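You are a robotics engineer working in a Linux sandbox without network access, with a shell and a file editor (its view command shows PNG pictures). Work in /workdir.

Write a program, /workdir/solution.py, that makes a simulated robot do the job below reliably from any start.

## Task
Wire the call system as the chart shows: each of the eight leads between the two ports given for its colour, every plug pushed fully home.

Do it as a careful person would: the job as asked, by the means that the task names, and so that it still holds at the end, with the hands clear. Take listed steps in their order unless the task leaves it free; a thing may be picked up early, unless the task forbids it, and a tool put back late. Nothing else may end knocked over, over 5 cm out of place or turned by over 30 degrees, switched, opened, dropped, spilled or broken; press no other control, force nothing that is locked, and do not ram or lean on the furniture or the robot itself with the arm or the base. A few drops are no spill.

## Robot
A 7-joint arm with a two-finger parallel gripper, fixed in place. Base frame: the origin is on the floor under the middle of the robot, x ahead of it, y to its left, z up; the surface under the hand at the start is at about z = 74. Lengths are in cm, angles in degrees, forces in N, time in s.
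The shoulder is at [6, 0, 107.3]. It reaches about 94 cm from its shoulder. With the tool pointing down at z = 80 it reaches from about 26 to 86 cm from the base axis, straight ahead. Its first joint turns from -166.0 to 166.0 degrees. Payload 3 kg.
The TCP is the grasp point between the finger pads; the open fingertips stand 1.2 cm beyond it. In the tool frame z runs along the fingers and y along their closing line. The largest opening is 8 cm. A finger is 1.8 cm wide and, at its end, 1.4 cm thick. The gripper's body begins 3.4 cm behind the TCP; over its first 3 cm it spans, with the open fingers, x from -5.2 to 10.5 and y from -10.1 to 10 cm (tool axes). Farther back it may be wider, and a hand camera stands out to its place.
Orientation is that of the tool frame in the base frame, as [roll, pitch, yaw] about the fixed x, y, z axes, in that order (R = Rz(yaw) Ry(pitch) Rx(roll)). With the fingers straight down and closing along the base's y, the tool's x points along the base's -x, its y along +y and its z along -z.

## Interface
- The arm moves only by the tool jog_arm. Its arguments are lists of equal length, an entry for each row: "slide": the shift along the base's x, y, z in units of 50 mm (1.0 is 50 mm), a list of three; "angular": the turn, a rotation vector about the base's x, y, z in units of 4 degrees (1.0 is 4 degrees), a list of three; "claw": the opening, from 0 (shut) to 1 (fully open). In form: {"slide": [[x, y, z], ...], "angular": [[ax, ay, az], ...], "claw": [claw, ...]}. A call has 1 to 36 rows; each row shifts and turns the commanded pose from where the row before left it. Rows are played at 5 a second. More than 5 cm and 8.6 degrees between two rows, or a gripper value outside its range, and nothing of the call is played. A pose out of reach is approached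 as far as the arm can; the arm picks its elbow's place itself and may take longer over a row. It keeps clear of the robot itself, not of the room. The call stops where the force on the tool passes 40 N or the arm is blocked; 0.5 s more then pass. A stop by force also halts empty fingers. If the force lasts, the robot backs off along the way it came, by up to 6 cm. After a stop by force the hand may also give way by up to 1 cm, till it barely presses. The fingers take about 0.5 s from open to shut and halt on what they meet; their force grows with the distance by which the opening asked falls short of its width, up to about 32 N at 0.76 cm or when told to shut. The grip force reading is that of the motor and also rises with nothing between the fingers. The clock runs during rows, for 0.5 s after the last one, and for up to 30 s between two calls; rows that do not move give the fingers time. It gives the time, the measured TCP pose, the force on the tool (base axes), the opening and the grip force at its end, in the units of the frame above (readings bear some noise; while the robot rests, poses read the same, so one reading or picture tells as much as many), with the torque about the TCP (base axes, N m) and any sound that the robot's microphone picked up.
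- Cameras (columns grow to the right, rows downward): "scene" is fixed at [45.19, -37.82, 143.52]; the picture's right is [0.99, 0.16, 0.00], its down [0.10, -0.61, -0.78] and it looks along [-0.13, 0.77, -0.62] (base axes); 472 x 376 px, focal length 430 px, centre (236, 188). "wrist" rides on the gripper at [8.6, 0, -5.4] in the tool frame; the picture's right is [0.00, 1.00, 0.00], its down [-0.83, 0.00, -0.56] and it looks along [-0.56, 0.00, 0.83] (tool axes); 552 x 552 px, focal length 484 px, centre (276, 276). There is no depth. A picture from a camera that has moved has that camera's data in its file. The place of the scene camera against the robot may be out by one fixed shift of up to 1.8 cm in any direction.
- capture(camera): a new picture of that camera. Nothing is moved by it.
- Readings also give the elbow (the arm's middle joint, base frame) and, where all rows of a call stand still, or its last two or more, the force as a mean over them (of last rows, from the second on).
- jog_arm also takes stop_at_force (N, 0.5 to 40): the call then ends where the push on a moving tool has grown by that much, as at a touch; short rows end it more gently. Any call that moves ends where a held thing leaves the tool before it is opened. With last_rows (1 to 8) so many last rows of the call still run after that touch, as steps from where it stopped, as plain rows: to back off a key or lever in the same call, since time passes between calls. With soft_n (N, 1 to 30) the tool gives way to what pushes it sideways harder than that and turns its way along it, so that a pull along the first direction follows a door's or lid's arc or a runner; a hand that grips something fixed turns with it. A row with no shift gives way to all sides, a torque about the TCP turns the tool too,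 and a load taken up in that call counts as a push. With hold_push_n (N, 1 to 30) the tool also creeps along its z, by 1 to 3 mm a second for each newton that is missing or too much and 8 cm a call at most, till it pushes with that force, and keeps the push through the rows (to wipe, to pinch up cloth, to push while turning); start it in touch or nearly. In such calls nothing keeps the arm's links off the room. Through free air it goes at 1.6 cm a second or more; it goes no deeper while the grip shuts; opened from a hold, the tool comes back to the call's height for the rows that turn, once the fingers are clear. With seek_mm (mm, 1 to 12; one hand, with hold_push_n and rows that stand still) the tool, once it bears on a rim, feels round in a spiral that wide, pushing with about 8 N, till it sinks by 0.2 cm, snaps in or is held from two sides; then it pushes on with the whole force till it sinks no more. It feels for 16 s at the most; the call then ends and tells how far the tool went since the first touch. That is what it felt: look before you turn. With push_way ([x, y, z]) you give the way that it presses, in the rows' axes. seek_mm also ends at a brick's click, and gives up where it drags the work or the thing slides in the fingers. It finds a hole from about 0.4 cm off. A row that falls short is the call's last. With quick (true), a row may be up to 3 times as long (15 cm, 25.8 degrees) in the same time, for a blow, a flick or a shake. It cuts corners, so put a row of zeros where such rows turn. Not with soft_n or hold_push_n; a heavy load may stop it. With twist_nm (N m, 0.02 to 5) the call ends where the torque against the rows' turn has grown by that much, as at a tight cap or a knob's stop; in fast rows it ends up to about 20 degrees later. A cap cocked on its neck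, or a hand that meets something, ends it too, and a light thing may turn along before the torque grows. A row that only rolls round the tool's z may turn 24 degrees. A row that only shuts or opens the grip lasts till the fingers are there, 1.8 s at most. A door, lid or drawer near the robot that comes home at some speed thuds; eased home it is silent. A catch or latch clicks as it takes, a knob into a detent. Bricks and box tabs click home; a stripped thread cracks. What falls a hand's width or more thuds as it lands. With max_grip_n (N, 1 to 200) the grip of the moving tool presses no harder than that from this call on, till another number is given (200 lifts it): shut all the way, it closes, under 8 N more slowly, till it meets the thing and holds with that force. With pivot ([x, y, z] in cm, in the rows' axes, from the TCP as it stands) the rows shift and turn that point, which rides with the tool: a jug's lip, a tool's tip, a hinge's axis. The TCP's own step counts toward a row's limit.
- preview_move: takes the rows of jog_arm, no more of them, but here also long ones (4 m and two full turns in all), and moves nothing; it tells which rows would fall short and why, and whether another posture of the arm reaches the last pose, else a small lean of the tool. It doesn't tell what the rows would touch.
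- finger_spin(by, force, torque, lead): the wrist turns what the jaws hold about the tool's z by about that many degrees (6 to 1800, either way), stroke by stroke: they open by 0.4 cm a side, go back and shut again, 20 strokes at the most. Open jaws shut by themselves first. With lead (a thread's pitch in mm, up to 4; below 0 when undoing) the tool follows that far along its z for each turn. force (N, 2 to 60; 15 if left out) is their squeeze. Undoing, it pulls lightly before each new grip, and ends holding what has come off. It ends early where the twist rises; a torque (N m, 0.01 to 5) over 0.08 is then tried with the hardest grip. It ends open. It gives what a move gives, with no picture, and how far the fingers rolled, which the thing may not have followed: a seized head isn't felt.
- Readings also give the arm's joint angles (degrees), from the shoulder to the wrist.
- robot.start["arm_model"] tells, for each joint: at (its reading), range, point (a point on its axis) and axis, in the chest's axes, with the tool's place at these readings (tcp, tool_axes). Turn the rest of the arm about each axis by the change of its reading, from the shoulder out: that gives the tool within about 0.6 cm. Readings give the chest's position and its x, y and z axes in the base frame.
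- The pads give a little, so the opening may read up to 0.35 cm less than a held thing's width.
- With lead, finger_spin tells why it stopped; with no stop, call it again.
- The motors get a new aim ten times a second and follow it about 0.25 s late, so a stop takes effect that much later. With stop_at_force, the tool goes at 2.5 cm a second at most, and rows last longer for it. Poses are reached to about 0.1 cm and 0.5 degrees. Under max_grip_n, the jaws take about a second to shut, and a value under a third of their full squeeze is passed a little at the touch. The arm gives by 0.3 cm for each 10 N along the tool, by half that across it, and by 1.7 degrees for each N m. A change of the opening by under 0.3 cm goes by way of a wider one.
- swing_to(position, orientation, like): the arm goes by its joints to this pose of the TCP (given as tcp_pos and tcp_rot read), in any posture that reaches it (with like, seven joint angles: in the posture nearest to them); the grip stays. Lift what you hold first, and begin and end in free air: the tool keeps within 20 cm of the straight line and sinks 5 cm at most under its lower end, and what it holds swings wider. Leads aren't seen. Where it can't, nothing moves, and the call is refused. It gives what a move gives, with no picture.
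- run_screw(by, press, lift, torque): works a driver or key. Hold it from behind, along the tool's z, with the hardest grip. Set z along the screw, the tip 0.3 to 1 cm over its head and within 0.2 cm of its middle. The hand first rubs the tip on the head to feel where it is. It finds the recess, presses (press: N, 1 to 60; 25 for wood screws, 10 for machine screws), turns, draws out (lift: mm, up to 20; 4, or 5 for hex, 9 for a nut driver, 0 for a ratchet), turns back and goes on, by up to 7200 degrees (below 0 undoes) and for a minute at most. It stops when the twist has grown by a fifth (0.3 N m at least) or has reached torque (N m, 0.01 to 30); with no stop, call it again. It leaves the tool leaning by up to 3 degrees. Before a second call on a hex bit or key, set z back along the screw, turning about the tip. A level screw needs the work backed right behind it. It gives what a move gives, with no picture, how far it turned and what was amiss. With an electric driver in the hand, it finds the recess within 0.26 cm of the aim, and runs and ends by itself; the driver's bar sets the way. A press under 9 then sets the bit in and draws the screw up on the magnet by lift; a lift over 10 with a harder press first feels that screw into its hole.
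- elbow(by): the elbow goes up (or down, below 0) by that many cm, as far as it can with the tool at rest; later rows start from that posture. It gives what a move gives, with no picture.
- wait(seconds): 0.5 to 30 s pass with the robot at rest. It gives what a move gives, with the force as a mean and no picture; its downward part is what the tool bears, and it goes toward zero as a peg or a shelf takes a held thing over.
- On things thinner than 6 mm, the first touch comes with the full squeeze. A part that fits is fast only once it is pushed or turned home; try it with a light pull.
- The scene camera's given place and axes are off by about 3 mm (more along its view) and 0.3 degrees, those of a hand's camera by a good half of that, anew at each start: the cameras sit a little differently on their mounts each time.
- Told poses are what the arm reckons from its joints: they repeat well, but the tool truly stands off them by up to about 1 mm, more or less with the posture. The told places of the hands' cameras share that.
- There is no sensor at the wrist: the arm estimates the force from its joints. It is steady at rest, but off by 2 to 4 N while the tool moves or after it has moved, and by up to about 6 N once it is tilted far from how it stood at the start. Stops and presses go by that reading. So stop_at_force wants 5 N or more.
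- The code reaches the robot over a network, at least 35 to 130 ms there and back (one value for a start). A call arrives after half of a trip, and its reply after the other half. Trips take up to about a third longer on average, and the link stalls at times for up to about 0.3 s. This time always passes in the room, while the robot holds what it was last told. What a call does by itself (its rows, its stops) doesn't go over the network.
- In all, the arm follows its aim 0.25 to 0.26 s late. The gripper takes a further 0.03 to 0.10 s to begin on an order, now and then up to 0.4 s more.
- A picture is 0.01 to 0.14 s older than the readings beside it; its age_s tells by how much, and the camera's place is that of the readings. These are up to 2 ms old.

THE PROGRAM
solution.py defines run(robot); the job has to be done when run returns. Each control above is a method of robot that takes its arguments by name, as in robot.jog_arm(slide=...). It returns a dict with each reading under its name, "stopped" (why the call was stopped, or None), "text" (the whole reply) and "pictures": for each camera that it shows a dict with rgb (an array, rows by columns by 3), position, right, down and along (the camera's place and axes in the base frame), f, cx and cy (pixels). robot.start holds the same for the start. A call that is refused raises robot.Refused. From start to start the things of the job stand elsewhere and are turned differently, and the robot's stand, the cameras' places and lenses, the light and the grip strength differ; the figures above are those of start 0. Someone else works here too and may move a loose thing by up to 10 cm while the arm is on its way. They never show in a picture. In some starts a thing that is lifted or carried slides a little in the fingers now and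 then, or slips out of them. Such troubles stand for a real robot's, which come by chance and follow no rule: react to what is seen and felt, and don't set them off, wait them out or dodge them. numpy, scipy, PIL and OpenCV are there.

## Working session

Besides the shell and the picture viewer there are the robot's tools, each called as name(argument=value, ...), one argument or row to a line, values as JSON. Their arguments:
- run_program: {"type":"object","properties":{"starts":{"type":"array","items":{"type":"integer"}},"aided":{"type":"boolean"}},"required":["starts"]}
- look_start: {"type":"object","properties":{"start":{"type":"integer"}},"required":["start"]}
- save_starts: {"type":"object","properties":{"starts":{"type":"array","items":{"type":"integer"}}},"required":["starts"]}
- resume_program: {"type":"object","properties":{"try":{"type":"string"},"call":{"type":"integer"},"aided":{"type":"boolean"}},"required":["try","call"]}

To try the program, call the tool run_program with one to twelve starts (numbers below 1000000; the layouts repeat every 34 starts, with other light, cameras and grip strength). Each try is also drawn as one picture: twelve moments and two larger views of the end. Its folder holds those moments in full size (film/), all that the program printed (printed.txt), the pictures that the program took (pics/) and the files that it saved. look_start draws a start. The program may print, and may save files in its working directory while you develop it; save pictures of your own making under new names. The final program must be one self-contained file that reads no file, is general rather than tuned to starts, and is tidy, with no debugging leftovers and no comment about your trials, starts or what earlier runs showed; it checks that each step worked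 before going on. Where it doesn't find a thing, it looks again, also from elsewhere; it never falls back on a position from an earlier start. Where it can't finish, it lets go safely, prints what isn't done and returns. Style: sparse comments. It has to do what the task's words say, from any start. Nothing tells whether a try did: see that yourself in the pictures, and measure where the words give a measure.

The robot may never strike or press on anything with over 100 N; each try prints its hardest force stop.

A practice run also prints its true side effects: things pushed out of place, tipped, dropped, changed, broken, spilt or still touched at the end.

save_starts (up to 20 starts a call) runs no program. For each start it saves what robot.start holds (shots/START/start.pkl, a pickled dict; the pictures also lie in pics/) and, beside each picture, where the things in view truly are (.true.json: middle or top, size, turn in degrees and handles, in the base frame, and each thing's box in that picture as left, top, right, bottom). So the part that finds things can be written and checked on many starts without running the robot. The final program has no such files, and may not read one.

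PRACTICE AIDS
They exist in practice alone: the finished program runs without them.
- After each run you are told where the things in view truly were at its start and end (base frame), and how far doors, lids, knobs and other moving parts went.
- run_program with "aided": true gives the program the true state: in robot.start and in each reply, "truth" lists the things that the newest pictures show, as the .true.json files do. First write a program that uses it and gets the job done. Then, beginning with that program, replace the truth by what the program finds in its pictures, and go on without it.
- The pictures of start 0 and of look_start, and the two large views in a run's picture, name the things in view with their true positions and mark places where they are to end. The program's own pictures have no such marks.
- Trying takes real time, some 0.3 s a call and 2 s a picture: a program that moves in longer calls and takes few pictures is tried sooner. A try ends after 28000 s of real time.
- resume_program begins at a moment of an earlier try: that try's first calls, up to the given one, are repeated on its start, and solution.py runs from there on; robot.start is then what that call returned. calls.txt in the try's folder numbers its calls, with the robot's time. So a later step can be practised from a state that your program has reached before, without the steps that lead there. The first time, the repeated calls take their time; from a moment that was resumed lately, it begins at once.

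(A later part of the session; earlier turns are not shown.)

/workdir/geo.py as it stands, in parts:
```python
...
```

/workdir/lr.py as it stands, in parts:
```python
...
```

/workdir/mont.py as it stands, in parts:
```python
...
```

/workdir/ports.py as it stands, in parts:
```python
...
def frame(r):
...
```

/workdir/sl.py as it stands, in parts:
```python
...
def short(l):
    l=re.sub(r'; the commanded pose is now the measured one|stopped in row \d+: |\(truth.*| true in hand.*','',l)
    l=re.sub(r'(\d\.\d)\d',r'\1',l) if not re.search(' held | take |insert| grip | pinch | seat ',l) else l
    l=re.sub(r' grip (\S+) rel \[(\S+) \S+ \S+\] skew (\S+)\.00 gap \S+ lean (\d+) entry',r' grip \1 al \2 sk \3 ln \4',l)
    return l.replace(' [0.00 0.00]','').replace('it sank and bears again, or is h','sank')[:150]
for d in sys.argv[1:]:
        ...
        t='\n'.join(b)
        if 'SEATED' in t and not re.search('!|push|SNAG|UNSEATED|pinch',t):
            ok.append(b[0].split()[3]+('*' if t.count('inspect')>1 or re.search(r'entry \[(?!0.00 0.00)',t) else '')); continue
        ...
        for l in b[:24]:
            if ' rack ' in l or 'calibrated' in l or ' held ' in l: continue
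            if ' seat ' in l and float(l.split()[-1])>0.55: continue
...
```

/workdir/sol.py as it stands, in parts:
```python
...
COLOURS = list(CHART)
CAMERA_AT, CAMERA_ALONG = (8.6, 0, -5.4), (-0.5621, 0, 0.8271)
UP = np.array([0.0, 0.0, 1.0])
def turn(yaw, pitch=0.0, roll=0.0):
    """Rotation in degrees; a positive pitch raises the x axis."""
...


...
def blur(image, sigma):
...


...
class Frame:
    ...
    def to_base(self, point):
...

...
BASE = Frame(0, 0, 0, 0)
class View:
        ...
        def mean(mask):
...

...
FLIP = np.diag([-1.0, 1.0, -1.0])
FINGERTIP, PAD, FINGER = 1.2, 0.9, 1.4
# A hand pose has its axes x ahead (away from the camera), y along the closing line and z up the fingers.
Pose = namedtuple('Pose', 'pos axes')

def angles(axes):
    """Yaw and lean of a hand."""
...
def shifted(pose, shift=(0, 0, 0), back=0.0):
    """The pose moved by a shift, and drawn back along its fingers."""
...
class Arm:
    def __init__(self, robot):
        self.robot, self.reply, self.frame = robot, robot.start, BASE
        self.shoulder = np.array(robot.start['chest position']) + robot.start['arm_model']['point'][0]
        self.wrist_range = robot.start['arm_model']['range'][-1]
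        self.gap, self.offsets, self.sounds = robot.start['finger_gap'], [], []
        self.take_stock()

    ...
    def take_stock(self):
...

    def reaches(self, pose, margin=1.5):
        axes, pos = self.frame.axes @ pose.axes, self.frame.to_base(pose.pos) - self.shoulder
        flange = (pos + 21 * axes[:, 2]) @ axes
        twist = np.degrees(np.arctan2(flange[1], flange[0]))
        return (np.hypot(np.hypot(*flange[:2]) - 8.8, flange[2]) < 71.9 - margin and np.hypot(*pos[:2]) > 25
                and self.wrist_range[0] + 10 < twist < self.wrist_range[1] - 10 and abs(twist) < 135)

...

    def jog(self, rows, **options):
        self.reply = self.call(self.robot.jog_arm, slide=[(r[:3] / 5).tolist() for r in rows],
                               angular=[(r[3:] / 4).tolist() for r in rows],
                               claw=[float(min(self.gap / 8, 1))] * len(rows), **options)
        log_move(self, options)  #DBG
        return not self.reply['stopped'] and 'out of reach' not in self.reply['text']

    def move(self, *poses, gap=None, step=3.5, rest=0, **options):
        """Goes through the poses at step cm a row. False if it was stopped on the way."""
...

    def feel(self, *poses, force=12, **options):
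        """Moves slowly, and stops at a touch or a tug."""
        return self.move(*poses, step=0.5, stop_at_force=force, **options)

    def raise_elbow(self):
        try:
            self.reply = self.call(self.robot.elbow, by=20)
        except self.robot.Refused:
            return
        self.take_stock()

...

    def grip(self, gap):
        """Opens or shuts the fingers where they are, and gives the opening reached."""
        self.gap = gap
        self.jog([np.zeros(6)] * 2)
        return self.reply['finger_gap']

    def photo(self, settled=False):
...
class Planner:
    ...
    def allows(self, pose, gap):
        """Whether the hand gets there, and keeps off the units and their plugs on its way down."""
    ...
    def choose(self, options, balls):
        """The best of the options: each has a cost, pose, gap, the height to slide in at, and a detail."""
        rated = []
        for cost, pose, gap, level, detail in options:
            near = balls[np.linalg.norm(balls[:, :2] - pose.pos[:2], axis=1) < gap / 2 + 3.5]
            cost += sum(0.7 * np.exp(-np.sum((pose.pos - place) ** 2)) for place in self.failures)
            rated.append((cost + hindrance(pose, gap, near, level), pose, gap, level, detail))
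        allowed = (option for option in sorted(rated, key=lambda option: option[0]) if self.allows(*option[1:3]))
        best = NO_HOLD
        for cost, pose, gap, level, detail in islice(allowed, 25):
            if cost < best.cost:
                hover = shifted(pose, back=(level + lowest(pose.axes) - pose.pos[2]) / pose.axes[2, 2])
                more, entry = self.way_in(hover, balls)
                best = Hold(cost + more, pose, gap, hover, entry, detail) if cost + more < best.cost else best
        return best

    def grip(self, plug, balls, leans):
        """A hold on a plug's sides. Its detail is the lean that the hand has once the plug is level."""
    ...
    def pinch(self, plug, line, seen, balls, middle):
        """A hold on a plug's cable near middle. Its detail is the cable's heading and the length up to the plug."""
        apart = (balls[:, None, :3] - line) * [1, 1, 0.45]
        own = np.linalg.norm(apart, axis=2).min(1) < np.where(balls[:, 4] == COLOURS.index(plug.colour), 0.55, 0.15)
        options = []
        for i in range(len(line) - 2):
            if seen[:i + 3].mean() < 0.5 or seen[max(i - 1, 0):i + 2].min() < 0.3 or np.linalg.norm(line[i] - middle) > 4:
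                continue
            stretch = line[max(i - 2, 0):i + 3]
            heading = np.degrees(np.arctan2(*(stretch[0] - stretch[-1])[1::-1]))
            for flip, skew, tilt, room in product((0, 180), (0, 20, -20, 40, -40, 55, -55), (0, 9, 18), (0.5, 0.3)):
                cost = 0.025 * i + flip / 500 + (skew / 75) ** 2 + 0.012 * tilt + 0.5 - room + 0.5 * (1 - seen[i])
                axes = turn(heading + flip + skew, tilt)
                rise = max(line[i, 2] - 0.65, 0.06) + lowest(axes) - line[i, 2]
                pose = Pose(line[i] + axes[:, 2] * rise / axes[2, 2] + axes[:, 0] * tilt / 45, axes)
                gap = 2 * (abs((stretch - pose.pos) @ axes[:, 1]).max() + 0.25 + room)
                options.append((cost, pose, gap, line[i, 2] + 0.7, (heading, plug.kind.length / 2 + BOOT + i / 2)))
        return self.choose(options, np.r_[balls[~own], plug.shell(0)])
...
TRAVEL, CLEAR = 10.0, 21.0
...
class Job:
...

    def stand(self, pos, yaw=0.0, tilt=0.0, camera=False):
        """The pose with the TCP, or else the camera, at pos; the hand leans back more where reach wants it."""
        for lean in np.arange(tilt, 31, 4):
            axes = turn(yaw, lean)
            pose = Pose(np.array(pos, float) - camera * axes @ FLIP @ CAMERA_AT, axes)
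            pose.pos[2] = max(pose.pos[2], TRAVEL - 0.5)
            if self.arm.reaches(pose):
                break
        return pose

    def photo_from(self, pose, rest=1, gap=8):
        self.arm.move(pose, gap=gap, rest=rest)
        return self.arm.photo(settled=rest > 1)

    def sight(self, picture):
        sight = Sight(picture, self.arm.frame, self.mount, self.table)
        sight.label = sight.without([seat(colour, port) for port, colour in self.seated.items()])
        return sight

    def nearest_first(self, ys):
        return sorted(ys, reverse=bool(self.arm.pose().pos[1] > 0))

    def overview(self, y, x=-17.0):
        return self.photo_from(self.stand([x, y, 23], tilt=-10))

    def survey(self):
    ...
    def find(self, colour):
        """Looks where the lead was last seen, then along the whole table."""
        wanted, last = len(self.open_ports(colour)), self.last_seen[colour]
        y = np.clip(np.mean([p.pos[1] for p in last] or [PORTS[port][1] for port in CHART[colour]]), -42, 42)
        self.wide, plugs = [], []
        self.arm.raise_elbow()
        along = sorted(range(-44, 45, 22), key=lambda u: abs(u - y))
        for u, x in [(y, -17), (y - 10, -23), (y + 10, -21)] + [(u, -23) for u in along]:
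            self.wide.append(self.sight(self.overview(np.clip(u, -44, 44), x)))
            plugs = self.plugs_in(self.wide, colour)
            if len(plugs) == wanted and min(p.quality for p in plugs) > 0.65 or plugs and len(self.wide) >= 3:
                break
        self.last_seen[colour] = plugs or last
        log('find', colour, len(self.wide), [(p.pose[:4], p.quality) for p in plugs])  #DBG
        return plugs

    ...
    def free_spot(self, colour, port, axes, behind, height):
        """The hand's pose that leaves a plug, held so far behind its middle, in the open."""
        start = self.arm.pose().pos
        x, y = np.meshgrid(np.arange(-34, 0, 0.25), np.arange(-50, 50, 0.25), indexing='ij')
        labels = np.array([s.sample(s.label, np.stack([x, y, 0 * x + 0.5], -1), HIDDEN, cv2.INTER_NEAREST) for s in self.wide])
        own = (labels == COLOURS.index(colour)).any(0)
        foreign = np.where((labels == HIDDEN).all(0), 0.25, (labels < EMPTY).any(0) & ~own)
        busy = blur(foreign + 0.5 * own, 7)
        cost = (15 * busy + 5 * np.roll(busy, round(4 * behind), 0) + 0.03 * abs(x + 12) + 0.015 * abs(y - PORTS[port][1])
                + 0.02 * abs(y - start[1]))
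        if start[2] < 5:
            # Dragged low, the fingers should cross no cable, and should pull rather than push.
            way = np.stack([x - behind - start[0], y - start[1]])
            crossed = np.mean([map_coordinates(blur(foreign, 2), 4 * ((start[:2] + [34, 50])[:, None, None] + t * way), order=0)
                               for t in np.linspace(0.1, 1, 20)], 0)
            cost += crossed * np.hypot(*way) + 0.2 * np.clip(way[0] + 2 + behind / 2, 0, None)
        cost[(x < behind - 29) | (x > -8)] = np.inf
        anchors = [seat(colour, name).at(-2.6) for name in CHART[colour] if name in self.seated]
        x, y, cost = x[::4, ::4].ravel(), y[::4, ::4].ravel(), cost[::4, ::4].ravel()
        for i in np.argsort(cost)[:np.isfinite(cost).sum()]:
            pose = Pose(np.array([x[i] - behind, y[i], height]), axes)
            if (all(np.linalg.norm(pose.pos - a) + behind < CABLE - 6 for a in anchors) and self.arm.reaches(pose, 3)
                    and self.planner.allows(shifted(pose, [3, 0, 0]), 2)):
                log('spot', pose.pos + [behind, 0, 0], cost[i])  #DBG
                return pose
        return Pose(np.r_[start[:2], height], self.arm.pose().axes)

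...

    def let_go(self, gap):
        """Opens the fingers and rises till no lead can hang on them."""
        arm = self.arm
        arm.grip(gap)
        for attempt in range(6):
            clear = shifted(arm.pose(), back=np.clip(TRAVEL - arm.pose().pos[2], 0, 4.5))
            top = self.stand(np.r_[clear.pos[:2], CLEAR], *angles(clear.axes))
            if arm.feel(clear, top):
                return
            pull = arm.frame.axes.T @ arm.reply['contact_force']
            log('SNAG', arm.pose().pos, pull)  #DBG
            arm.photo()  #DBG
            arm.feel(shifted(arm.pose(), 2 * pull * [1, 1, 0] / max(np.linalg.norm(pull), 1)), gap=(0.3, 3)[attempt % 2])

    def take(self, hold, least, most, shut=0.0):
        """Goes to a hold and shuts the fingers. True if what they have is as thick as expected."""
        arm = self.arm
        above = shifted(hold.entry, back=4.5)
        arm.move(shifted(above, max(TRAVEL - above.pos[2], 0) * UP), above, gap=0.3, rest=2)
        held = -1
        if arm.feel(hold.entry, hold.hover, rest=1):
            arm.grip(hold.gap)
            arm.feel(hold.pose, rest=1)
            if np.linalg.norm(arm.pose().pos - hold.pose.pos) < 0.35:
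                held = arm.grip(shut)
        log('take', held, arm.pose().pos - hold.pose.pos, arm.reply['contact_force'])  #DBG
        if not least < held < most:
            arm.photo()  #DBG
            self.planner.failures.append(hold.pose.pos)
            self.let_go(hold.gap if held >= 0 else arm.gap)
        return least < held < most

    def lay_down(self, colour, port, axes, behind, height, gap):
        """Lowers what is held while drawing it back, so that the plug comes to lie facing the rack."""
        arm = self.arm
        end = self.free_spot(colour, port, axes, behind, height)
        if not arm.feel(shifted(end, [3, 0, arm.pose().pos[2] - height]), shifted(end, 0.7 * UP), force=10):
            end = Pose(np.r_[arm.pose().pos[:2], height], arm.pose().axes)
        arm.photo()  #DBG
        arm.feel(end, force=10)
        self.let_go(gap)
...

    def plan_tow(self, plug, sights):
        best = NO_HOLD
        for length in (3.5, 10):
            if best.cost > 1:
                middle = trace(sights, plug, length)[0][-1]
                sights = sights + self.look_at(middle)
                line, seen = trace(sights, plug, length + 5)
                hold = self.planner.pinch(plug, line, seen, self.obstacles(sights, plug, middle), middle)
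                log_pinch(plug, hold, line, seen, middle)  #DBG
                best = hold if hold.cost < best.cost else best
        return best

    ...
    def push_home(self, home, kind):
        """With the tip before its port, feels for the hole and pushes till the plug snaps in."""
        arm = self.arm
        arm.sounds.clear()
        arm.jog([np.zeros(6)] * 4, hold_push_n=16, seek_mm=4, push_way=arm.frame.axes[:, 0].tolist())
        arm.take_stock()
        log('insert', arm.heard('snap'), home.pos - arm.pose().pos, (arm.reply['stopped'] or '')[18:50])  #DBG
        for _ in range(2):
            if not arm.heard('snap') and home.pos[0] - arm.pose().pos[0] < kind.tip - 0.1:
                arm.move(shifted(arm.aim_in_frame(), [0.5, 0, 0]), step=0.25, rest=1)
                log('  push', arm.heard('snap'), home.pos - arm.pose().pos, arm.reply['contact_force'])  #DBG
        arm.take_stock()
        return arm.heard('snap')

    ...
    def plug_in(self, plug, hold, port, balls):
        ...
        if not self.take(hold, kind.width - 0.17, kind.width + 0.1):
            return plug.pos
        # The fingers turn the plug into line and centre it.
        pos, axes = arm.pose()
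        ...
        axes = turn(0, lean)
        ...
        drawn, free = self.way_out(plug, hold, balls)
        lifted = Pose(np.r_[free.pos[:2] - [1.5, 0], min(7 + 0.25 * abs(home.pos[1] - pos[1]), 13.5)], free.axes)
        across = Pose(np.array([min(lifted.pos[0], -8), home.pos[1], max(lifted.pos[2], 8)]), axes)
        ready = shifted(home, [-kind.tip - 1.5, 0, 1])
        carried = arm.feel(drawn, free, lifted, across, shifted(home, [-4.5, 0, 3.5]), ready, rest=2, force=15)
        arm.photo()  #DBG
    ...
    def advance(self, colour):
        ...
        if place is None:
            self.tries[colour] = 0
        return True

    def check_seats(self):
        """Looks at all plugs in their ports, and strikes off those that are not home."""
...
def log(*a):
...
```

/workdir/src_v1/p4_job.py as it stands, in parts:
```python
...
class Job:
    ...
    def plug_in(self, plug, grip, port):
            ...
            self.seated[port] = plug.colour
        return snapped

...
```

resume_program(
  try="016_start7",
  call=442,
  aided=true,
)

```text
start 7: the program ran to its end; ended at 915 s after 4 calls; force stops 0; side effects: none; picture: runs/017_start7/film.png
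truly, at the start (base frame, cm): white lead middle [3.5, 46.9, 74.3]; white plug middle [6.7, 58.8, 74.6], turned -24.0 degrees; white plug middle [10.2, 56.4, 74.6], turned -25.0 degrees; pink lead middle [11.0, 52.1, 74.3]; pink plug middle [20.3, 59.8, 74.6], turned -59.0 degrees; pink plug middle [22.7, 56.1, 74.6], turned -59.0 degrees; purple lead middle [19.8, 43.5, 74.3]; purple plug middle [26.6, 53.4, 74.6], turned -45.0 degrees; purple plug middle [29.7, 50.2, 74.6], turned -45.0 degrees; green lead middle [31.0, 31.8, 74.4]; green plug middle [30.9, 43.8, 74.6], turned -13.0 degrees; green plug middle [34.2, 43.6, 74.6], turned -3.0 degrees; red lead middle [32.6, 30.1, 74.4]; red plug middle [40.2, 39.9, 74.6], turned -52.0 degrees; red plug middle [42.6, 36.0, 74.6], turned -42.0 degrees; blue lead middle [36.4, 21.5, 74.3]
truly, at the end (base frame, cm): white lead middle [3.5, 46.9, 74.3]; white plug middle [6.7, 58.8, 74.6], turned -24.0 degrees; white plug middle [10.2, 56.4, 74.6], turned -25.0 degrees; pink lead middle [11.0, 52.1, 74.3]; pink plug middle [20.4, 59.8, 74.6], turned -59.0 degrees; pink plug middle [22.7, 56.1, 74.6], turned -59.0 degrees; purple lead middle [21.0, 53.9, 75.8]; purple plug middle [18.8, 69.8, 77.5], turned -45.0 degrees; purple plug middle [36.8, 51.8, 77.4], turned -45.0 degrees; green lead middle [33.1, 28.8, 74.7]; green plug middle [22.9, 34.1, 74.7], turned -9.0 degrees; green plug middle [31.7, 33.9, 74.6], turned 67.0 degrees; red lead middle [49.3, 26.6, 76.4]; red plug middle [49.0, 39.6, 77.5], turned -45.0 degrees; blue lead middle [50.6, 32.5, 76.0]; blue plug middle [55.1, 33.8, 77.5], turned 135.0 degrees
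start [60, -7, 13, 144, 165, -27, -139] [20.6, 30.8, 95.2] [-180.0, 18.0, -135.0] [6.49, 4.41, 139.71] None
True
elbow [60, -7, 13, 145, 165, -27, -139] [20.6, 30.8, 95.1] [-180.0, 18.0, -135.0] [6.41, 4.39, 139.7] None
time: 908.5
tcp_pos: [20.58, 30.76, 95.12]
tcp_rot: [-179.9, 18.0, -135.0]
contact_force: [1.4, 0.5, -2.2]
ft_torque: [-0.08, -0.05, -0.04]
finger_gap
['stopped', 'text', 'would fall short', 'truth', 'pictures'] would fall short: row 1 (row 1: joint 5, 6 at its end (1 is at the shoulder); short by 2.6 cm and 15.0 degrees; another posture of the arm reaches the last pose)
jog [103, 8, -33, 129, 164, -33, -121] [25.9, 36.1, 95.0] [-180.0, 18.0, -156.0] [7.9, 12.1, 137.62] None
time: 910.6
tcp_pos: [25.88, 36.14, 95.0]
tcp_rot: [-179.9, 18.2, -156.4]
contact_force: [0.0, -0.4, -1.1]
ft_torque: [0.03, -0.22, -0.07]
finger_gap: 7.94
gripper_force: 0.1
joint angles: [102.6, 8.2, -33.1, 128.6, 163.9, -33.0, -120.7]
elbow: [7.9, 12.1, 137.62]
out of reach, approached as far as 
swing [47, -15, 4, 147, 2, 49, 4] [33.0, 33.0, 100.0] [180.0, -0.0, -135.0] [5.29, 0.09, 140.01] None
time: 915.3
tcp_pos: [33.03, 32.98, 99.97]
tcp_rot: [179.9, -0.1, -134.9]
contact_force: [-0.3, -0.7
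```

```bash
cd /workdir && python3 lr.py 4 0.85 016_start1:0,1,2,3 016_start7:0,1,2,3 016_start2:0,1,2,3
```

```text
(no output)
```

View /workdir/v/a.png

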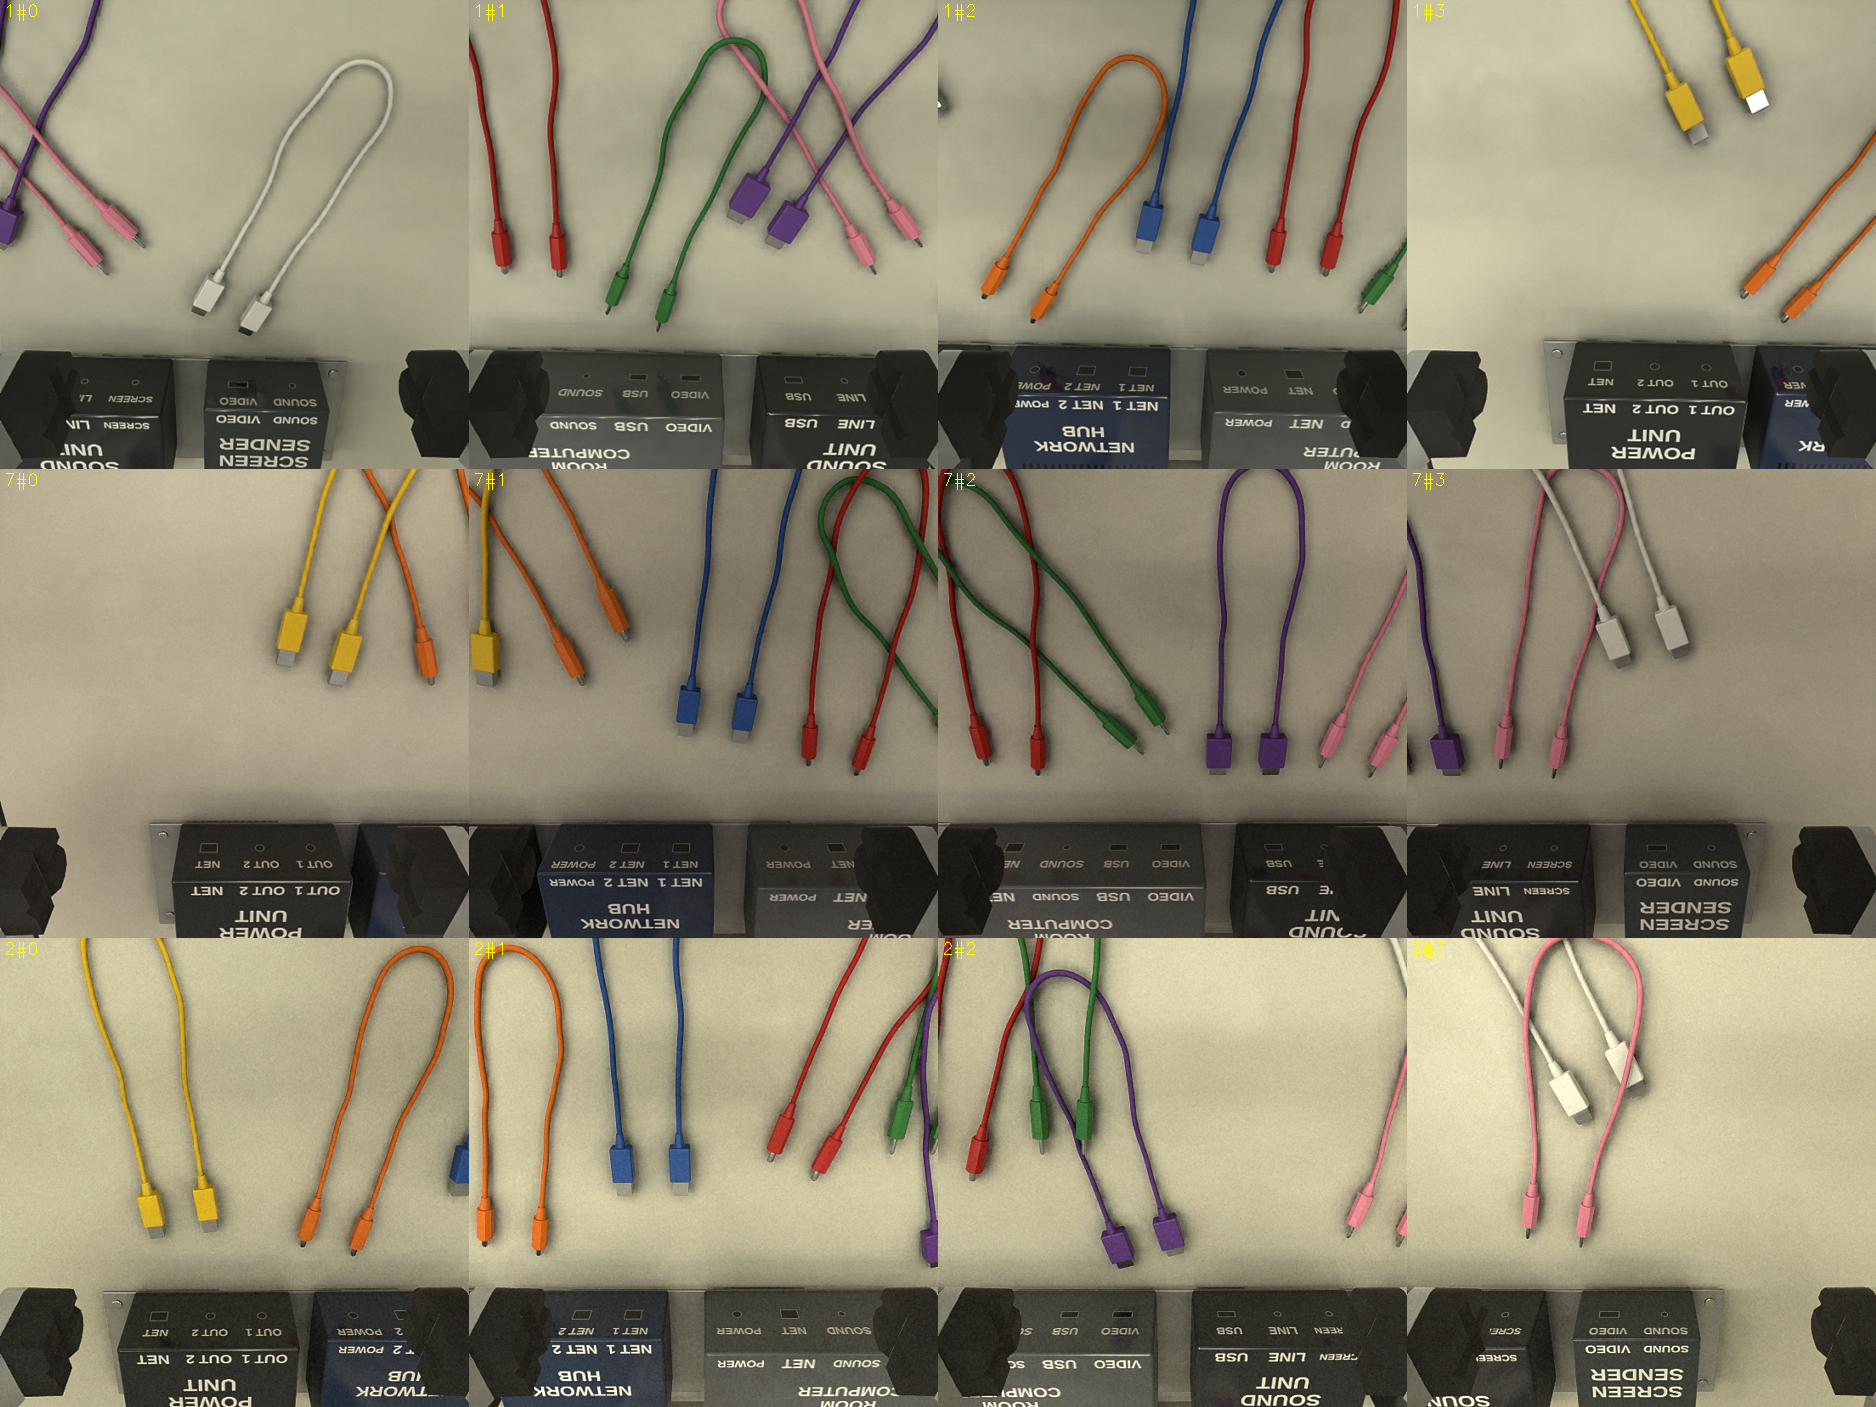

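```bash
cd /workdir && python3 - <<'EOF'
def sub(f,pairs):
    s=open(f).read()
    for a,b in pairs:
        assert s.count(a)==1,(f,a,s.count(a))
        s=s.replace(a,b)
    open(f,'w').write(s)
s=open('src/p3_arm.py').read()
a=s.index('    def reaches(self'); b=s.index('    def jog(self')
s=s[:a]+'''    def wrist(self, pose):
        """The wrist seen from the shoulder: how far out, how far up the fingers, and its twist."""
        axes = self.frame.axes @ pose.axes
        x, y, z = (self.frame.to_base(pose.pos) - self.shoulder + FLANGE * axes[:, 2]) @ axes
        return np.hypot(x, y) - WRIST_OFFSET, z, np.degrees(np.arctan2(y, x))

    def reaches(self, pose, margin=1.5):
        out, up, twist = self.wrist(pose)
        return (14 < np.hypot(out, up) < STRETCH - margin and abs(twist) < 135
                and self.wrist_range[0] + 10 < twist < self.wrist_range[1] - 10)

    def cramp(self, pose):
        """By how many cm a pose is too near the robot for a plain posture of the arm."""
        out, up, _ = self.wrist(pose)
        return max(23 - np.hypot(out, up), 0) + 0.7 * max(-up - out, 0)

    def call(self, control, **arguments):
        reply = control(**arguments)
        self.sounds |= {sound for sound in ('snap', 'pop') if sound in str(reply.get('heard'))}
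        return reply

'''+s[b:]
a=s.index('    def raise_elbow(self'); b=s.index('    def grip(self, gap)')
s=s[:a]+'''    def contorted(self):
        return max(abs(self.reply['joint angles'][i]) for i in (2, 4)) > 75

    def straighten(self, pose=None):
        """Raises the elbow, or swings to a pose in the arm's plain posture."""
        try:
            if pose is None:
                self.reply = self.call(self.robot.elbow, by=20)
            else:
                pos, axes = self.frame.to_base(pose.pos), self.frame.axes @ pose.axes
                like = [np.degrees(np.arctan2(*(pos - self.shoulder)[1::-1])), 0, 0, 120, 0, 60, self.wrist(pose)[2]]
                self.reply = self.call(self.robot.swing_to, position=pos.tolist(), like=[float(a) for a in like],
                                       orientation=Rotation.from_matrix(axes @ FLIP).as_euler('xyz', degrees=True).tolist())
                log('SWING', self.reply['joint angles'])  #DBG
        except self.robot.Refused:
            return
        self.take_stock()

    def heard(self, sound):
        """Whether that sound was heard since it was last asked for."""
        heard, self.sounds = sound in self.sounds, self.sounds - {sound}
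        return heard

'''+s[b:]
open('src/p3_arm.py','w').write(s)
sub('src/p3_arm.py',[
("FINGERTIP, PAD, FINGER = 1.2, 0.9, 1.4\n","FINGERTIP, PAD, FINGER = 1.2, 0.9, 1.4\nFLANGE, WRIST_OFFSET, STRETCH = 21.0, 8.8, 71.9\n"),
("robot.start['finger_gap'], [], []","robot.start['finger_gap'], [], set()"),
("def feel(self, *poses, force=12, **options):","def feel(self, *poses, force=12, step=0.5, **options):"),
("step=0.5, stop_at_force=force","step=step, stop_at_force=force"),
("""for place in self.failures)
""","""for place in self.failures)
            cost += 0.1 * (self.arm.cramp(pose) + self.arm.cramp(shifted(pose, back=4.5)))
"""),
("(0, 9, 18), (0.5, 0.3)):","(0, 9, 18, -9), (0.5, 0.3)):"),
("+ 0.012 * tilt + 0.5 - room","+ 0.012 * abs(tilt) + 0.5 - room"),
])
s=open('src/p4_job.py').read()
a=s.index('    def stand(self'); b=s.index('    def sight(self')
s=s[:a]+'''    def stand(self, pos, yaw=0.0, tilt=0.0, camera=False):
        """The pose with the TCP, or else the camera, at pos; the hand leans otherwise where the arm's reach wants it."""
        def leaning(lean):
            axes = turn(yaw, lean)
            x, y, z = np.array(pos, float) - camera * axes @ FLIP @ CAMERA_AT
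            pose = Pose(np.array([x, y, max(z, TRAVEL - 0.5)]), axes)
            return abs(lean - tilt) + 10 * self.arm.cramp(pose) + 500 * (not self.arm.reaches(pose)), pose

        return min(map(leaning, [tilt, *range(-22, 31, 2)]), key=lambda rated: rated[0])[1]

    def straighten(self, swing=False):
        arm = self.arm
        if swing or arm.contorted():
            arm.move(shifted(arm.pose(), max(CLEAR - arm.pose().pos[2], 0) * UP))
            arm.straighten(self.stand([-20, np.clip(arm.pose().pos[1], -35, 35), CLEAR + 6]))
        else:
            arm.straighten()

    def photo_from(self, pose, rest=1, gap=8):
        if not self.arm.move(pose, gap=gap, rest=rest) and self.arm.frame is not BASE:
            self.straighten(swing=True)
            self.arm.move(pose, rest=rest)
        return self.arm.photo(settled=rest > 1)

'''+s[b:]
a=s.index('    def let_go(self'); b=s.index('    def plan_tow(self')
s=s[:a]+'''    def let_go(self, gap):
        """Opens the fingers and rises, toward the rack, so that a loop round them goes slack and falls off."""
        arm = self.arm
        arm.grip(gap)
        for attempt in range(6):
            clear = shifted(arm.pose(), back=np.clip(TRAVEL - arm.pose().pos[2], 0, 2.8))
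            x, y, z = clear.pos
            ahead = np.clip(-7 - x, 0, 7)
            if arm.feel(clear, *(self.stand([x + ahead, y, h], *angles(clear.axes)) for h in (min(z + 7, CLEAR), CLEAR)), force=8):
                return
            pull = arm.frame.axes.T @ arm.reply['contact_force']
            log('SNAG', arm.pose().pos, pull)  #DBG
            arm.photo()  #DBG
            if arm.pose().pos[2] > 7:
                arm.feel(shifted(arm.pose(), np.clip(0.5 * pull, -3, 3) * [1, 1, 0]), gap=(0.3, 3)[attempt % 2])

    def take(self, hold, least, most, shut=0.0):
        """Goes to a hold and shuts the fingers. True if what they have is as thick as expected."""
        arm = self.arm
        above, held = shifted(hold.entry, back=4.5), -1
        if (arm.move(self.stand(above.pos, *angles(above.axes)), above, gap=0.3, rest=2)
                and arm.feel(hold.entry, hold.hover, rest=1)):
            arm.grip(hold.gap)
            arm.feel(hold.pose, rest=1)
            if np.linalg.norm(arm.pose().pos - hold.pose.pos) < 0.35:
                held = arm.grip(shut)
        log('take', held, arm.pose().pos - hold.pose.pos, arm.reply['contact_force'])  #DBG
        if not least < held < most:
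            arm.photo()  #DBG
            self.planner.failures.append(hold.pose.pos)
            self.let_go(hold.gap if held >= 0 else arm.gap)
        return least < held < most

    def lay_down(self, colour, port, axes, behind, height, gap):
        """Lowers what is held while drawing it back, so that the plug comes to lie facing the rack."""
        arm = self.arm
        start, end = arm.pose().pos, self.free_spot(colour, port, axes, behind, height)
        if not arm.feel(shifted(end, [2, 0, start[2] - height]), shifted(end, 0.7 * UP), force=7, step=0.35):
            pos, axes = arm.pose()
            way = start[:2] - pos[:2]
            end = Pose(np.r_[pos[:2] + 2 * way / max(np.linalg.norm(way), 2), height], axes)
        arm.photo()  #DBG
        arm.feel(end, force=10)
        self.let_go(gap)
        return end.pos + [behind, 0, 0]

'''+s[b:]
open('src/p4_job.py','w').write(s)
sub('src/p4_job.py',[
("""        self.arm.raise_elbow()
        along""","""        self.straighten()
        along"""),
("""        self.arm.raise_elbow()
        doubtful""","""        self.straighten()
        doubtful"""),
("""        arm.sounds.clear()
""","""        arm.heard('snap')
"""),
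("""        log('insert', arm.heard('snap'),""","""        snapped = arm.heard('snap')
        log('insert', snapped,"""),
("if not arm.heard('snap') and home","if not snapped and home"),
("""                log('  push', arm.heard('snap'),""","""                snapped = arm.heard('snap')
                log('  push', snapped,"""),
("""        return arm.heard('snap')""","""        return snapped"""),
("""        lifted = Pose(np.r_[free.pos[:2] - [1.5, 0], min(7 + 0.25 * abs(home.pos[1] - pos[1]), 13.5)], free.axes)
""","""        lifted = Pose(np.r_[free.pos[:2] - [1.5, 0], min(7 + 0.25 * abs(home.pos[1] - pos[1]), 13.5)], free.axes)
        lifted = shifted(lifted, [arm.cramp(lifted), 0, 0])
"""),
("across = Pose(np.array([min(lifted.pos[0], -8), home.pos[1], max(lifted.pos[2], 8)]), axes)","across = Pose(np.array([np.clip(lifted.pos[0], -13, -8), home.pos[1], max(lifted.pos[2], 8)]), axes)"),
("rest=2, force=15)","rest=2, force=10)"),
("""            # Dragged low, the fingers should cross no cable, and should pull rather than push.
            way = np.stack([x - behind - start[0], y - start[1]])
            crossed = np.mean([map_coordinates(blur(foreign, 2), 4 * ((start[:2] + [34, 50])[:, None, None] + t * way), order=0)
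                               for t in np.linspace(0.1, 1, 20)], 0)
            cost += crossed * np.hypot(*way) + 0.2 * np.clip(way[0] + 2 + behind / 2, 0, None)
""","""            # Dragged low, the fingers should pull rather than push, and not catch a lead, least of all a plugged one.
            fixed = np.isin(labels, [COLOURS.index(c) for c in self.seated.values()]).any(0)
            traps = blur(foreign + fixed * np.where(own, 0.7, 2.5), 2)
            way = np.stack([x - behind - start[0], y - start[1]])
            origin = (start[:2] - [x[0, 0], y[0, 0]])[:, None, None]
            crossed = np.mean([map_coordinates(traps, 4 * (origin + t * way), order=0) for t in np.linspace(0.2, 1.1, 25)], 0)
            cost += (crossed + 0.03) * np.hypot(*way) + 0.2 * np.clip(way[0] + 2 + behind / 2, 0, None)
"""),
("""for a in anchors) and self.arm.reaches(pose, 3)
                    and self.planner.allows(shifted(pose, [3, 0, 0]), 2)):""","""for a in anchors) and self.arm.reaches(pose, 3)
                    and self.arm.cramp(shifted(pose, back=4)) < 1 and self.planner.allows(shifted(pose, [2, 0, 0]), 2)):"""),
("""            self.tries[colour] = 0
        return True""","""            self.tries[colour] = 0
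        if self.arm.heard('pop'):
            self.check_seats()
        return True"""),
])
s=open('sl.py').read()
s=s.replace("' held ' in l: continue","re.search(r'#\\d+ held ',l): continue").replace("'!|push|","'!|SWING|push|")
s=s.replace("    return l.replace(","    l=re.sub('the force on the tool changed by.*','FORCE',l)\n    return l.replace(")
open('sl.py','w').write(s)
EOF
python3 build.py dev && python3 build.py dev sol.py && python3 -c "import sol"
```

```text
(no output)
```

run_program(
  starts=[7,1,5,12,27,14],
  aided=true,
)

```text
start 7: the program ran to its end; ended at 1501 s after 772 calls; force stops 2, the hardest at 53 N; side effects: none; picture: runs/018_start7/film.png
truly, at the start (base frame, cm): white lead middle [3.5, 46.9, 74.3]; white plug middle [6.7, 58.8, 74.6], turned -24.0 degrees; white plug middle [10.2, 56.4, 74.6], turned -25.0 degrees; pink lead middle [11.0, 52.1, 74.3]; pink plug middle [20.3, 59.8, 74.6], turned -59.0 degrees; pink plug middle [22.7, 56.1, 74.6], turned -59.0 degrees; purple lead middle [19.8, 43.5, 74.3]; purple plug middle [26.6, 53.4, 74.6], turned -45.0 degrees; purple plug middle [29.7, 50.2, 74.6], turned -45.0 degrees; green lead middle [31.0, 31.8, 74.4]; green plug middle [30.9, 43.8, 74.6], turned -13.0 degrees; green plug middle [34.2, 43.6, 74.6], turned -3.0 degrees; red lead middle [32.6, 30.1, 74.4]; red plug middle [40.2, 39.9, 74.6], turned -52.0 degrees; red plug middle [42.6, 36.0, 74.6], turned -42.0 degrees; blue lead middle [36.4, 21.5, 74.3]
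truly, at the end (base frame, cm): white lead middle [28.0, 46.1, 76.0]; white plug middle [30.8, 57.8, 77.5], turned -45.0 degrees; pink lead middle [14.1, 59.4, 75.6]; pink plug middle [15.8, 73.1, 77.5], turned -44.0 degrees; pink plug middle [25.0, 63.9, 77.5], turned -45.0 degrees; purple lead middle [20.1, 55.3, 75.8]; purple plug middle [18.8, 69.8, 77.5], turned -46.0 degrees; purple plug middle [36.8, 51.8, 77.5], turned -45.0 degrees; green lead middle [27.5, 48.3, 76.4]; green plug middle [28.0, 60.9, 77.5], turned -45.0 degrees; red lead middle [49.2, 25.6, 76.4]; red plug middle [66.1, 22.4, 77.5], turned -48.0 degrees; orange lead middle [56.6, 15.8, 75.7]; orange plug middle [60.9, 27.7, 77.5], turned -45.0 degrees; orange plug middle [69.2, 19.4, 77.5], turned -45.0 degrees; yellow lead middle [57.5, 16.0, 75.9]
All eight leads are plugged in.

start 1: the program ran to its end; ended at 1060 s after 550 calls; force stops 1, the hardest at 40 N; side effects: none; picture: runs/018_start1/film.png
truly, at the start (base frame, cm): white lead middle [42.4, 50.7, 74.3]; white plug middle [54.0, 47.4, 74.6], turned -116.0 degrees; white plug middle [52.0, 43.5, 74.6], turned -116.0 degrees; pink lead middle [37.5, 28.3, 74.5]; pink plug middle [46.1, 36.8, 74.6], turned -48.0 degrees; pink plug middle [48.4, 33.9, 74.6], turned -56.0 degrees; purple lead middle [34.7, 31.8, 74.4]; purple plug middle [46.1, 27.8, 74.6], turned -116.0 degrees; purple plug middle [44.1, 24.8, 74.7], turned -117.0 degrees; green lead middle [42.1, 20.6, 74.4]; green plug middle [54.1, 18.3, 74.6], turned -107.0 degrees; green plug middle [52.6, 14.3, 74.6], turned -112.0 degrees; red lead middle [37.2, 8.4, 74.3]; red plug middle [49.1, 10.0, 74.6], turned -93.0 degrees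; red plug middle [48.8, 5.6, 74.6], turned -93.0 degrees; blue lead middle [35.8, 0.4, 74.3]
truly, at the end (base frame, cm): white lead middle [46.3, 22.6, 75.5]; white plug middle [57.6, 29.0, 77.5], turned -88.0 degrees; white plug middle [57.6, 16.3, 77.5], turned -90.0 degrees; pink lead middle [47.8, 39.9, 76.1]; pink plug middle [57.9, 50.5, 77.5], turned -89.0 degrees; pink plug middle [57.9, 37.5, 77.5], turned -90.0 degrees; purple lead middle [47.9, 33.7, 76.1]; purple plug middle [57.6, 46.0, 77.5], turned -90.0 degrees; purple plug middle [57.6, 20.7, 77.5], turned -92.0 degrees; green lead middle [48.0, 25.1, 75.6]; green plug middle [57.9, 33.3, 77.5], turned -90.0 degrees; green plug middle [57.9, 12.0, 77.5], turned -91.0 degrees; red lead middle [47.8, -8.0, 75.9]; red plug middle [57.7, 3.4, 77.5], turned -90.0 degrees; blue lead middle [47.3, -1.1, 75.7]; blue plug middle [57.9, 7.7, 77.5], turned -90.0 degrees
All eight leads are plugged in.

start 5: the program ran to its end; ended at 971 s after 467 calls; force stops 0; side effects: none; picture: runs/018_start5/film.png
truly, at the start (base frame, cm): white lead middle [6.9, 57.4, 74.3]; white plug middle [12.5, 68.0, 74.6], turned -38.0 degrees; white plug middle [16.0, 65.3, 74.6], turned -38.0 degrees; pink lead middle [10.3, 51.5, 74.6]; pink plug middle [21.2, 56.7, 74.6], turned 117.0 degrees; pink plug middle [22.0, 52.8, 74.6], turned 93.0 degrees; purple lead middle [21.2, 45.4, 74.3]; purple plug middle [32.3, 49.3, 74.6], turned -79.0 degrees; purple plug middle [33.3, 45.0, 74.6], turned -81.0 degrees; green lead middle [31.0, 25.7, 74.3]; green plug middle [34.0, 37.7, 74.6], turned -25.0 degrees; green plug middle [37.8, 35.8, 74.6], turned -26.0 degrees; red lead middle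 [34.7, 23.4, 74.4]; red plug middle [41.4, 33.3, 74.6], turned -40.0 degrees; red plug middle [44.4, 30.7, 74.6], turned -45.0 degrees; blue lead middle [47.5, 19.7, 74.3]
truly, at the end (base frame, cm): white lead middle [31.7, 42.4, 76.1]; white plug middle [34.3, 54.3, 77.5], turned -45.0 degrees; white plug middle [43.4, 45.2, 77.6], turned -45.0 degrees; pink lead middle [16.1, 63.0, 77.4]; pink plug middle [19.4, 69.6, 77.5], turned 135.0 degrees; pink plug middle [28.6, 60.4, 77.5], turned 135.0 degrees; purple lead middle [24.2, 50.6, 75.7]; purple plug middle [22.4, 66.2, 77.5], turned -45.0 degrees; purple plug middle [40.3, 48.2, 77.5], turned -45.0 degrees; green lead middle [37.2, 41.2, 76.5]; green plug middle [31.5, 57.4, 77.5], turned -45.0 degrees; green plug middle [46.6, 42.3, 77.5], turned -45.0 degrees; red lead middle [53.1, 24.7, 76.5]; red plug middle [52.4, 36.1, 77.5], turned -47.0 degrees; red plug middle [69.7, 18.9, 77.5], turned -47.0 degrees; blue lead middle [46.4, 26.1, 75.6]
All eight leads are plugged in.

start 12: the program ran to its end; ended at 1349 s after 694 calls; force stops 2, the hardest at 40 N; side effects: none; picture: runs/018_start12/film.png
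truly, at the start (base frame, cm): white lead middle [-1.2, 59.2, 74.3]; white plug middle [8.5, 66.2, 74.6], turned -65.0 degrees; white plug middle [10.4, 62.2, 74.6], turned -65.0 degrees; pink lead middle [17.6, 48.8, 74.3]; pink plug middle [21.8, 60.3, 74.6], turned -31.0 degrees; pink plug middle [25.6, 58.1, 74.6], turned -31.0 degrees; purple lead middle [19.0, 39.0, 74.3]; purple plug middle [22.9, 50.3, 74.6], turned -29.0 degrees; purple plug middle [26.7, 48.2, 74.6], turned -29.0 degrees; green lead middle [25.0, 33.6, 74.4]; green plug middle [30.5, 44.5, 74.6], turned -35.0 degrees; green plug middle [34.0, 41.8, 74.6], turned -44.0 degrees; red lead middle [28.7, 30.5, 74.3]; red plug middle [39.5, 35.5, 74.6], turned -74.0 degrees; red plug middle [40.8, 31.3, 74.6], turned -76.0 degrees; blue lead middle [43.6, 19.5, 74.3]
truly, at the end (base frame, cm): white lead middle [28.6, 45.8, 76.4]; white plug middle [30.8, 57.8, 77.5], turned -45.0 degrees; white plug middle [39.8, 48.7, 77.7], turned -45.0 degrees; pink lead middle [12.5, 60.0, 75.6]; pink plug middle [15.8, 73.1, 77.5], turned -45.0 degrees; pink plug middle [25.0, 63.9, 77.5], turned -45.0 degrees; purple lead middle [20.9, 53.9, 75.7]; purple plug middle [18.8, 69.8, 77.4], turned -45.0 degrees; purple plug middle [36.8, 51.8, 77.5], turned -46.0 degrees; green lead middle [28.1, 45.6, 75.7]; green plug middle [28.0, 60.9, 77.5], turned -45.0 degrees; green plug middle [43.1, 45.9, 77.5], turned -45.0 degrees; red lead middle [49.4, 25.2, 75.9]; red plug middle [49.0, 39.6, 77.4], turned -44.0 degrees; red plug middle [66.1, 22.4, 77.5], turned -48.0 degrees; blue lead middle [44.5, 29.6, 74.9]
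Not done: blue plug in hub NET 1

start 27: the program ran to its end; ended at 1915 s after 1124 calls; force stops 4, the hardest at 40 N; side effects: none; picture: runs/018_start27/film.png
truly, at the start (base frame, cm): white lead middle [3.6, 57.8, 74.3]; white plug middle [10.1, 67.9, 74.6], turned -43.0 degrees; white plug middle [13.3, 64.9, 74.6], turned -43.0 degrees; pink lead middle [18.1, 47.6, 74.5]; pink plug middle [16.5, 59.7, 74.6], turned -4.0 degrees; pink plug middle [20.3, 59.6, 74.6], turned -7.0 degrees; purple lead middle [21.1, 48.8, 74.4]; purple plug middle [30.6, 56.3, 74.6], turned -66.0 degrees; purple plug middle [32.5, 52.1, 74.6], turned -58.0 degrees; green lead middle [28.6, 42.2, 74.3]; green plug middle [38.0, 50.1, 74.6], turned -60.0 degrees; green plug middle [40.1, 46.3, 74.6], turned -60.0 degrees; red lead middle [35.6, 27.7, 74.3]; red plug middle [43.4, 36.8, 74.6], turned -51.0 degrees; red plug middle [46.2, 33.4, 74.6], turned -51.0 degrees; blue lead middle [47.6, 26.2, 74.3]
truly, at the end (base frame, cm): white lead middle [31.5, 49.6, 76.3]; white plug middle [34.3, 61.3, 77.5], turned -45.0 degrees; pink lead middle [20.3, 61.8, 76.1]; pink plug middle [19.4, 76.6, 77.5], turned -44.0 degrees; pink plug middle [28.5, 67.4, 77.5], turned -45.0 degrees; purple lead middle [24.2, 58.3, 75.7]; purple plug middle [22.4, 73.3, 77.5], turned -45.0 degrees; purple plug middle [40.3, 55.4, 77.5], turned -46.0 degrees; green lead middle [31.3, 49.4, 75.9]; green plug middle [31.5, 64.5, 77.5], turned -45.0 degrees; red lead middle [53.2, 28.8, 76.1]; blue lead middle [48.0, 32.4, 75.8]; orange lead middle [54.8, 21.3, 75.0]; yellow lead middle [61.1, 19.3, 75.6]; yellow plug middle [75.8, 20.1, 77.5], turned -45.0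 degrees
Not done: orange plug in power OUT 2

start 14: the program ran to its end; ended at 1471 s after 883 calls; force stops 1, the hardest at 40 N; side effects: none; picture: runs/018_start14/film.png
truly, at the start (base frame, cm): white lead middle [10.9, 51.0, 74.2]; white plug middle [12.4, 62.9, 74.6], turned -18.0 degrees; white plug middle [16.6, 61.6, 74.6], turned -18.0 degrees; pink lead middle [14.6, 65.4, 74.6]; pink plug middle [25.2, 71.2, 74.6], turned -71.0 degrees; pink plug middle [26.7, 67.1, 74.6], turned -71.0 degrees; purple lead middle [24.1, 50.7, 74.3]; purple plug middle [31.9, 59.8, 74.6], turned -51.0 degrees; purple plug middle [34.7, 56.4, 74.6], turned -51.0 degrees; green lead middle [31.8, 43.7, 74.3]; green plug middle [39.0, 53.6, 74.6], turned -47.0 degrees; green plug middle [42.0, 50.4, 74.6], turned -47.0 degrees; red lead middle [38.6, 38.5, 74.3]; red plug middle [48.4, 45.6, 74.6], turned -65.0 degrees; red plug middle [50.2, 41.6, 74.6], turned -65.0 degrees; blue lead middle [49.0, 25.1, 74.3]
truly, at the end (base frame, cm): white lead middle [11.0, 51.0, 74.2]; white plug middle [13.2, 62.6, 74.6], turned -20.0 degrees; white plug middle [16.6, 61.6, 74.6], turned -18.0 degrees; pink lead middle [19.1, 67.3, 76.2]; pink plug middle [22.9, 80.2, 77.5], turned -45.0 degrees; pink plug middle [32.1, 71.0, 77.5], turned -45.0 degrees; purple lead middle [29.3, 60.4, 76.2]; purple plug middle [25.9, 76.8, 77.5], turned -45.0 degrees; purple plug middle [43.9, 58.9, 77.5], turned -45.0 degrees; green lead middle [33.7, 55.2, 75.9]; green plug middle [35.1, 68.0, 77.5], turned -45.0 degrees; green plug middle [50.1, 53.0, 77.5], turned -46.0 degrees; red lead middle [57.6, 31.0, 76.2]; red plug middle [56.1, 46.7, 77.5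], turned -45.0 degrees; red plug middle [73.3, 29.5, 77.5], turned -45.0 degrees; blue lead middle [49.7, 36.9, 75.7]
Not done: white plug in sound USB, white plug in computer USB, pink plug in sender SOUND
```

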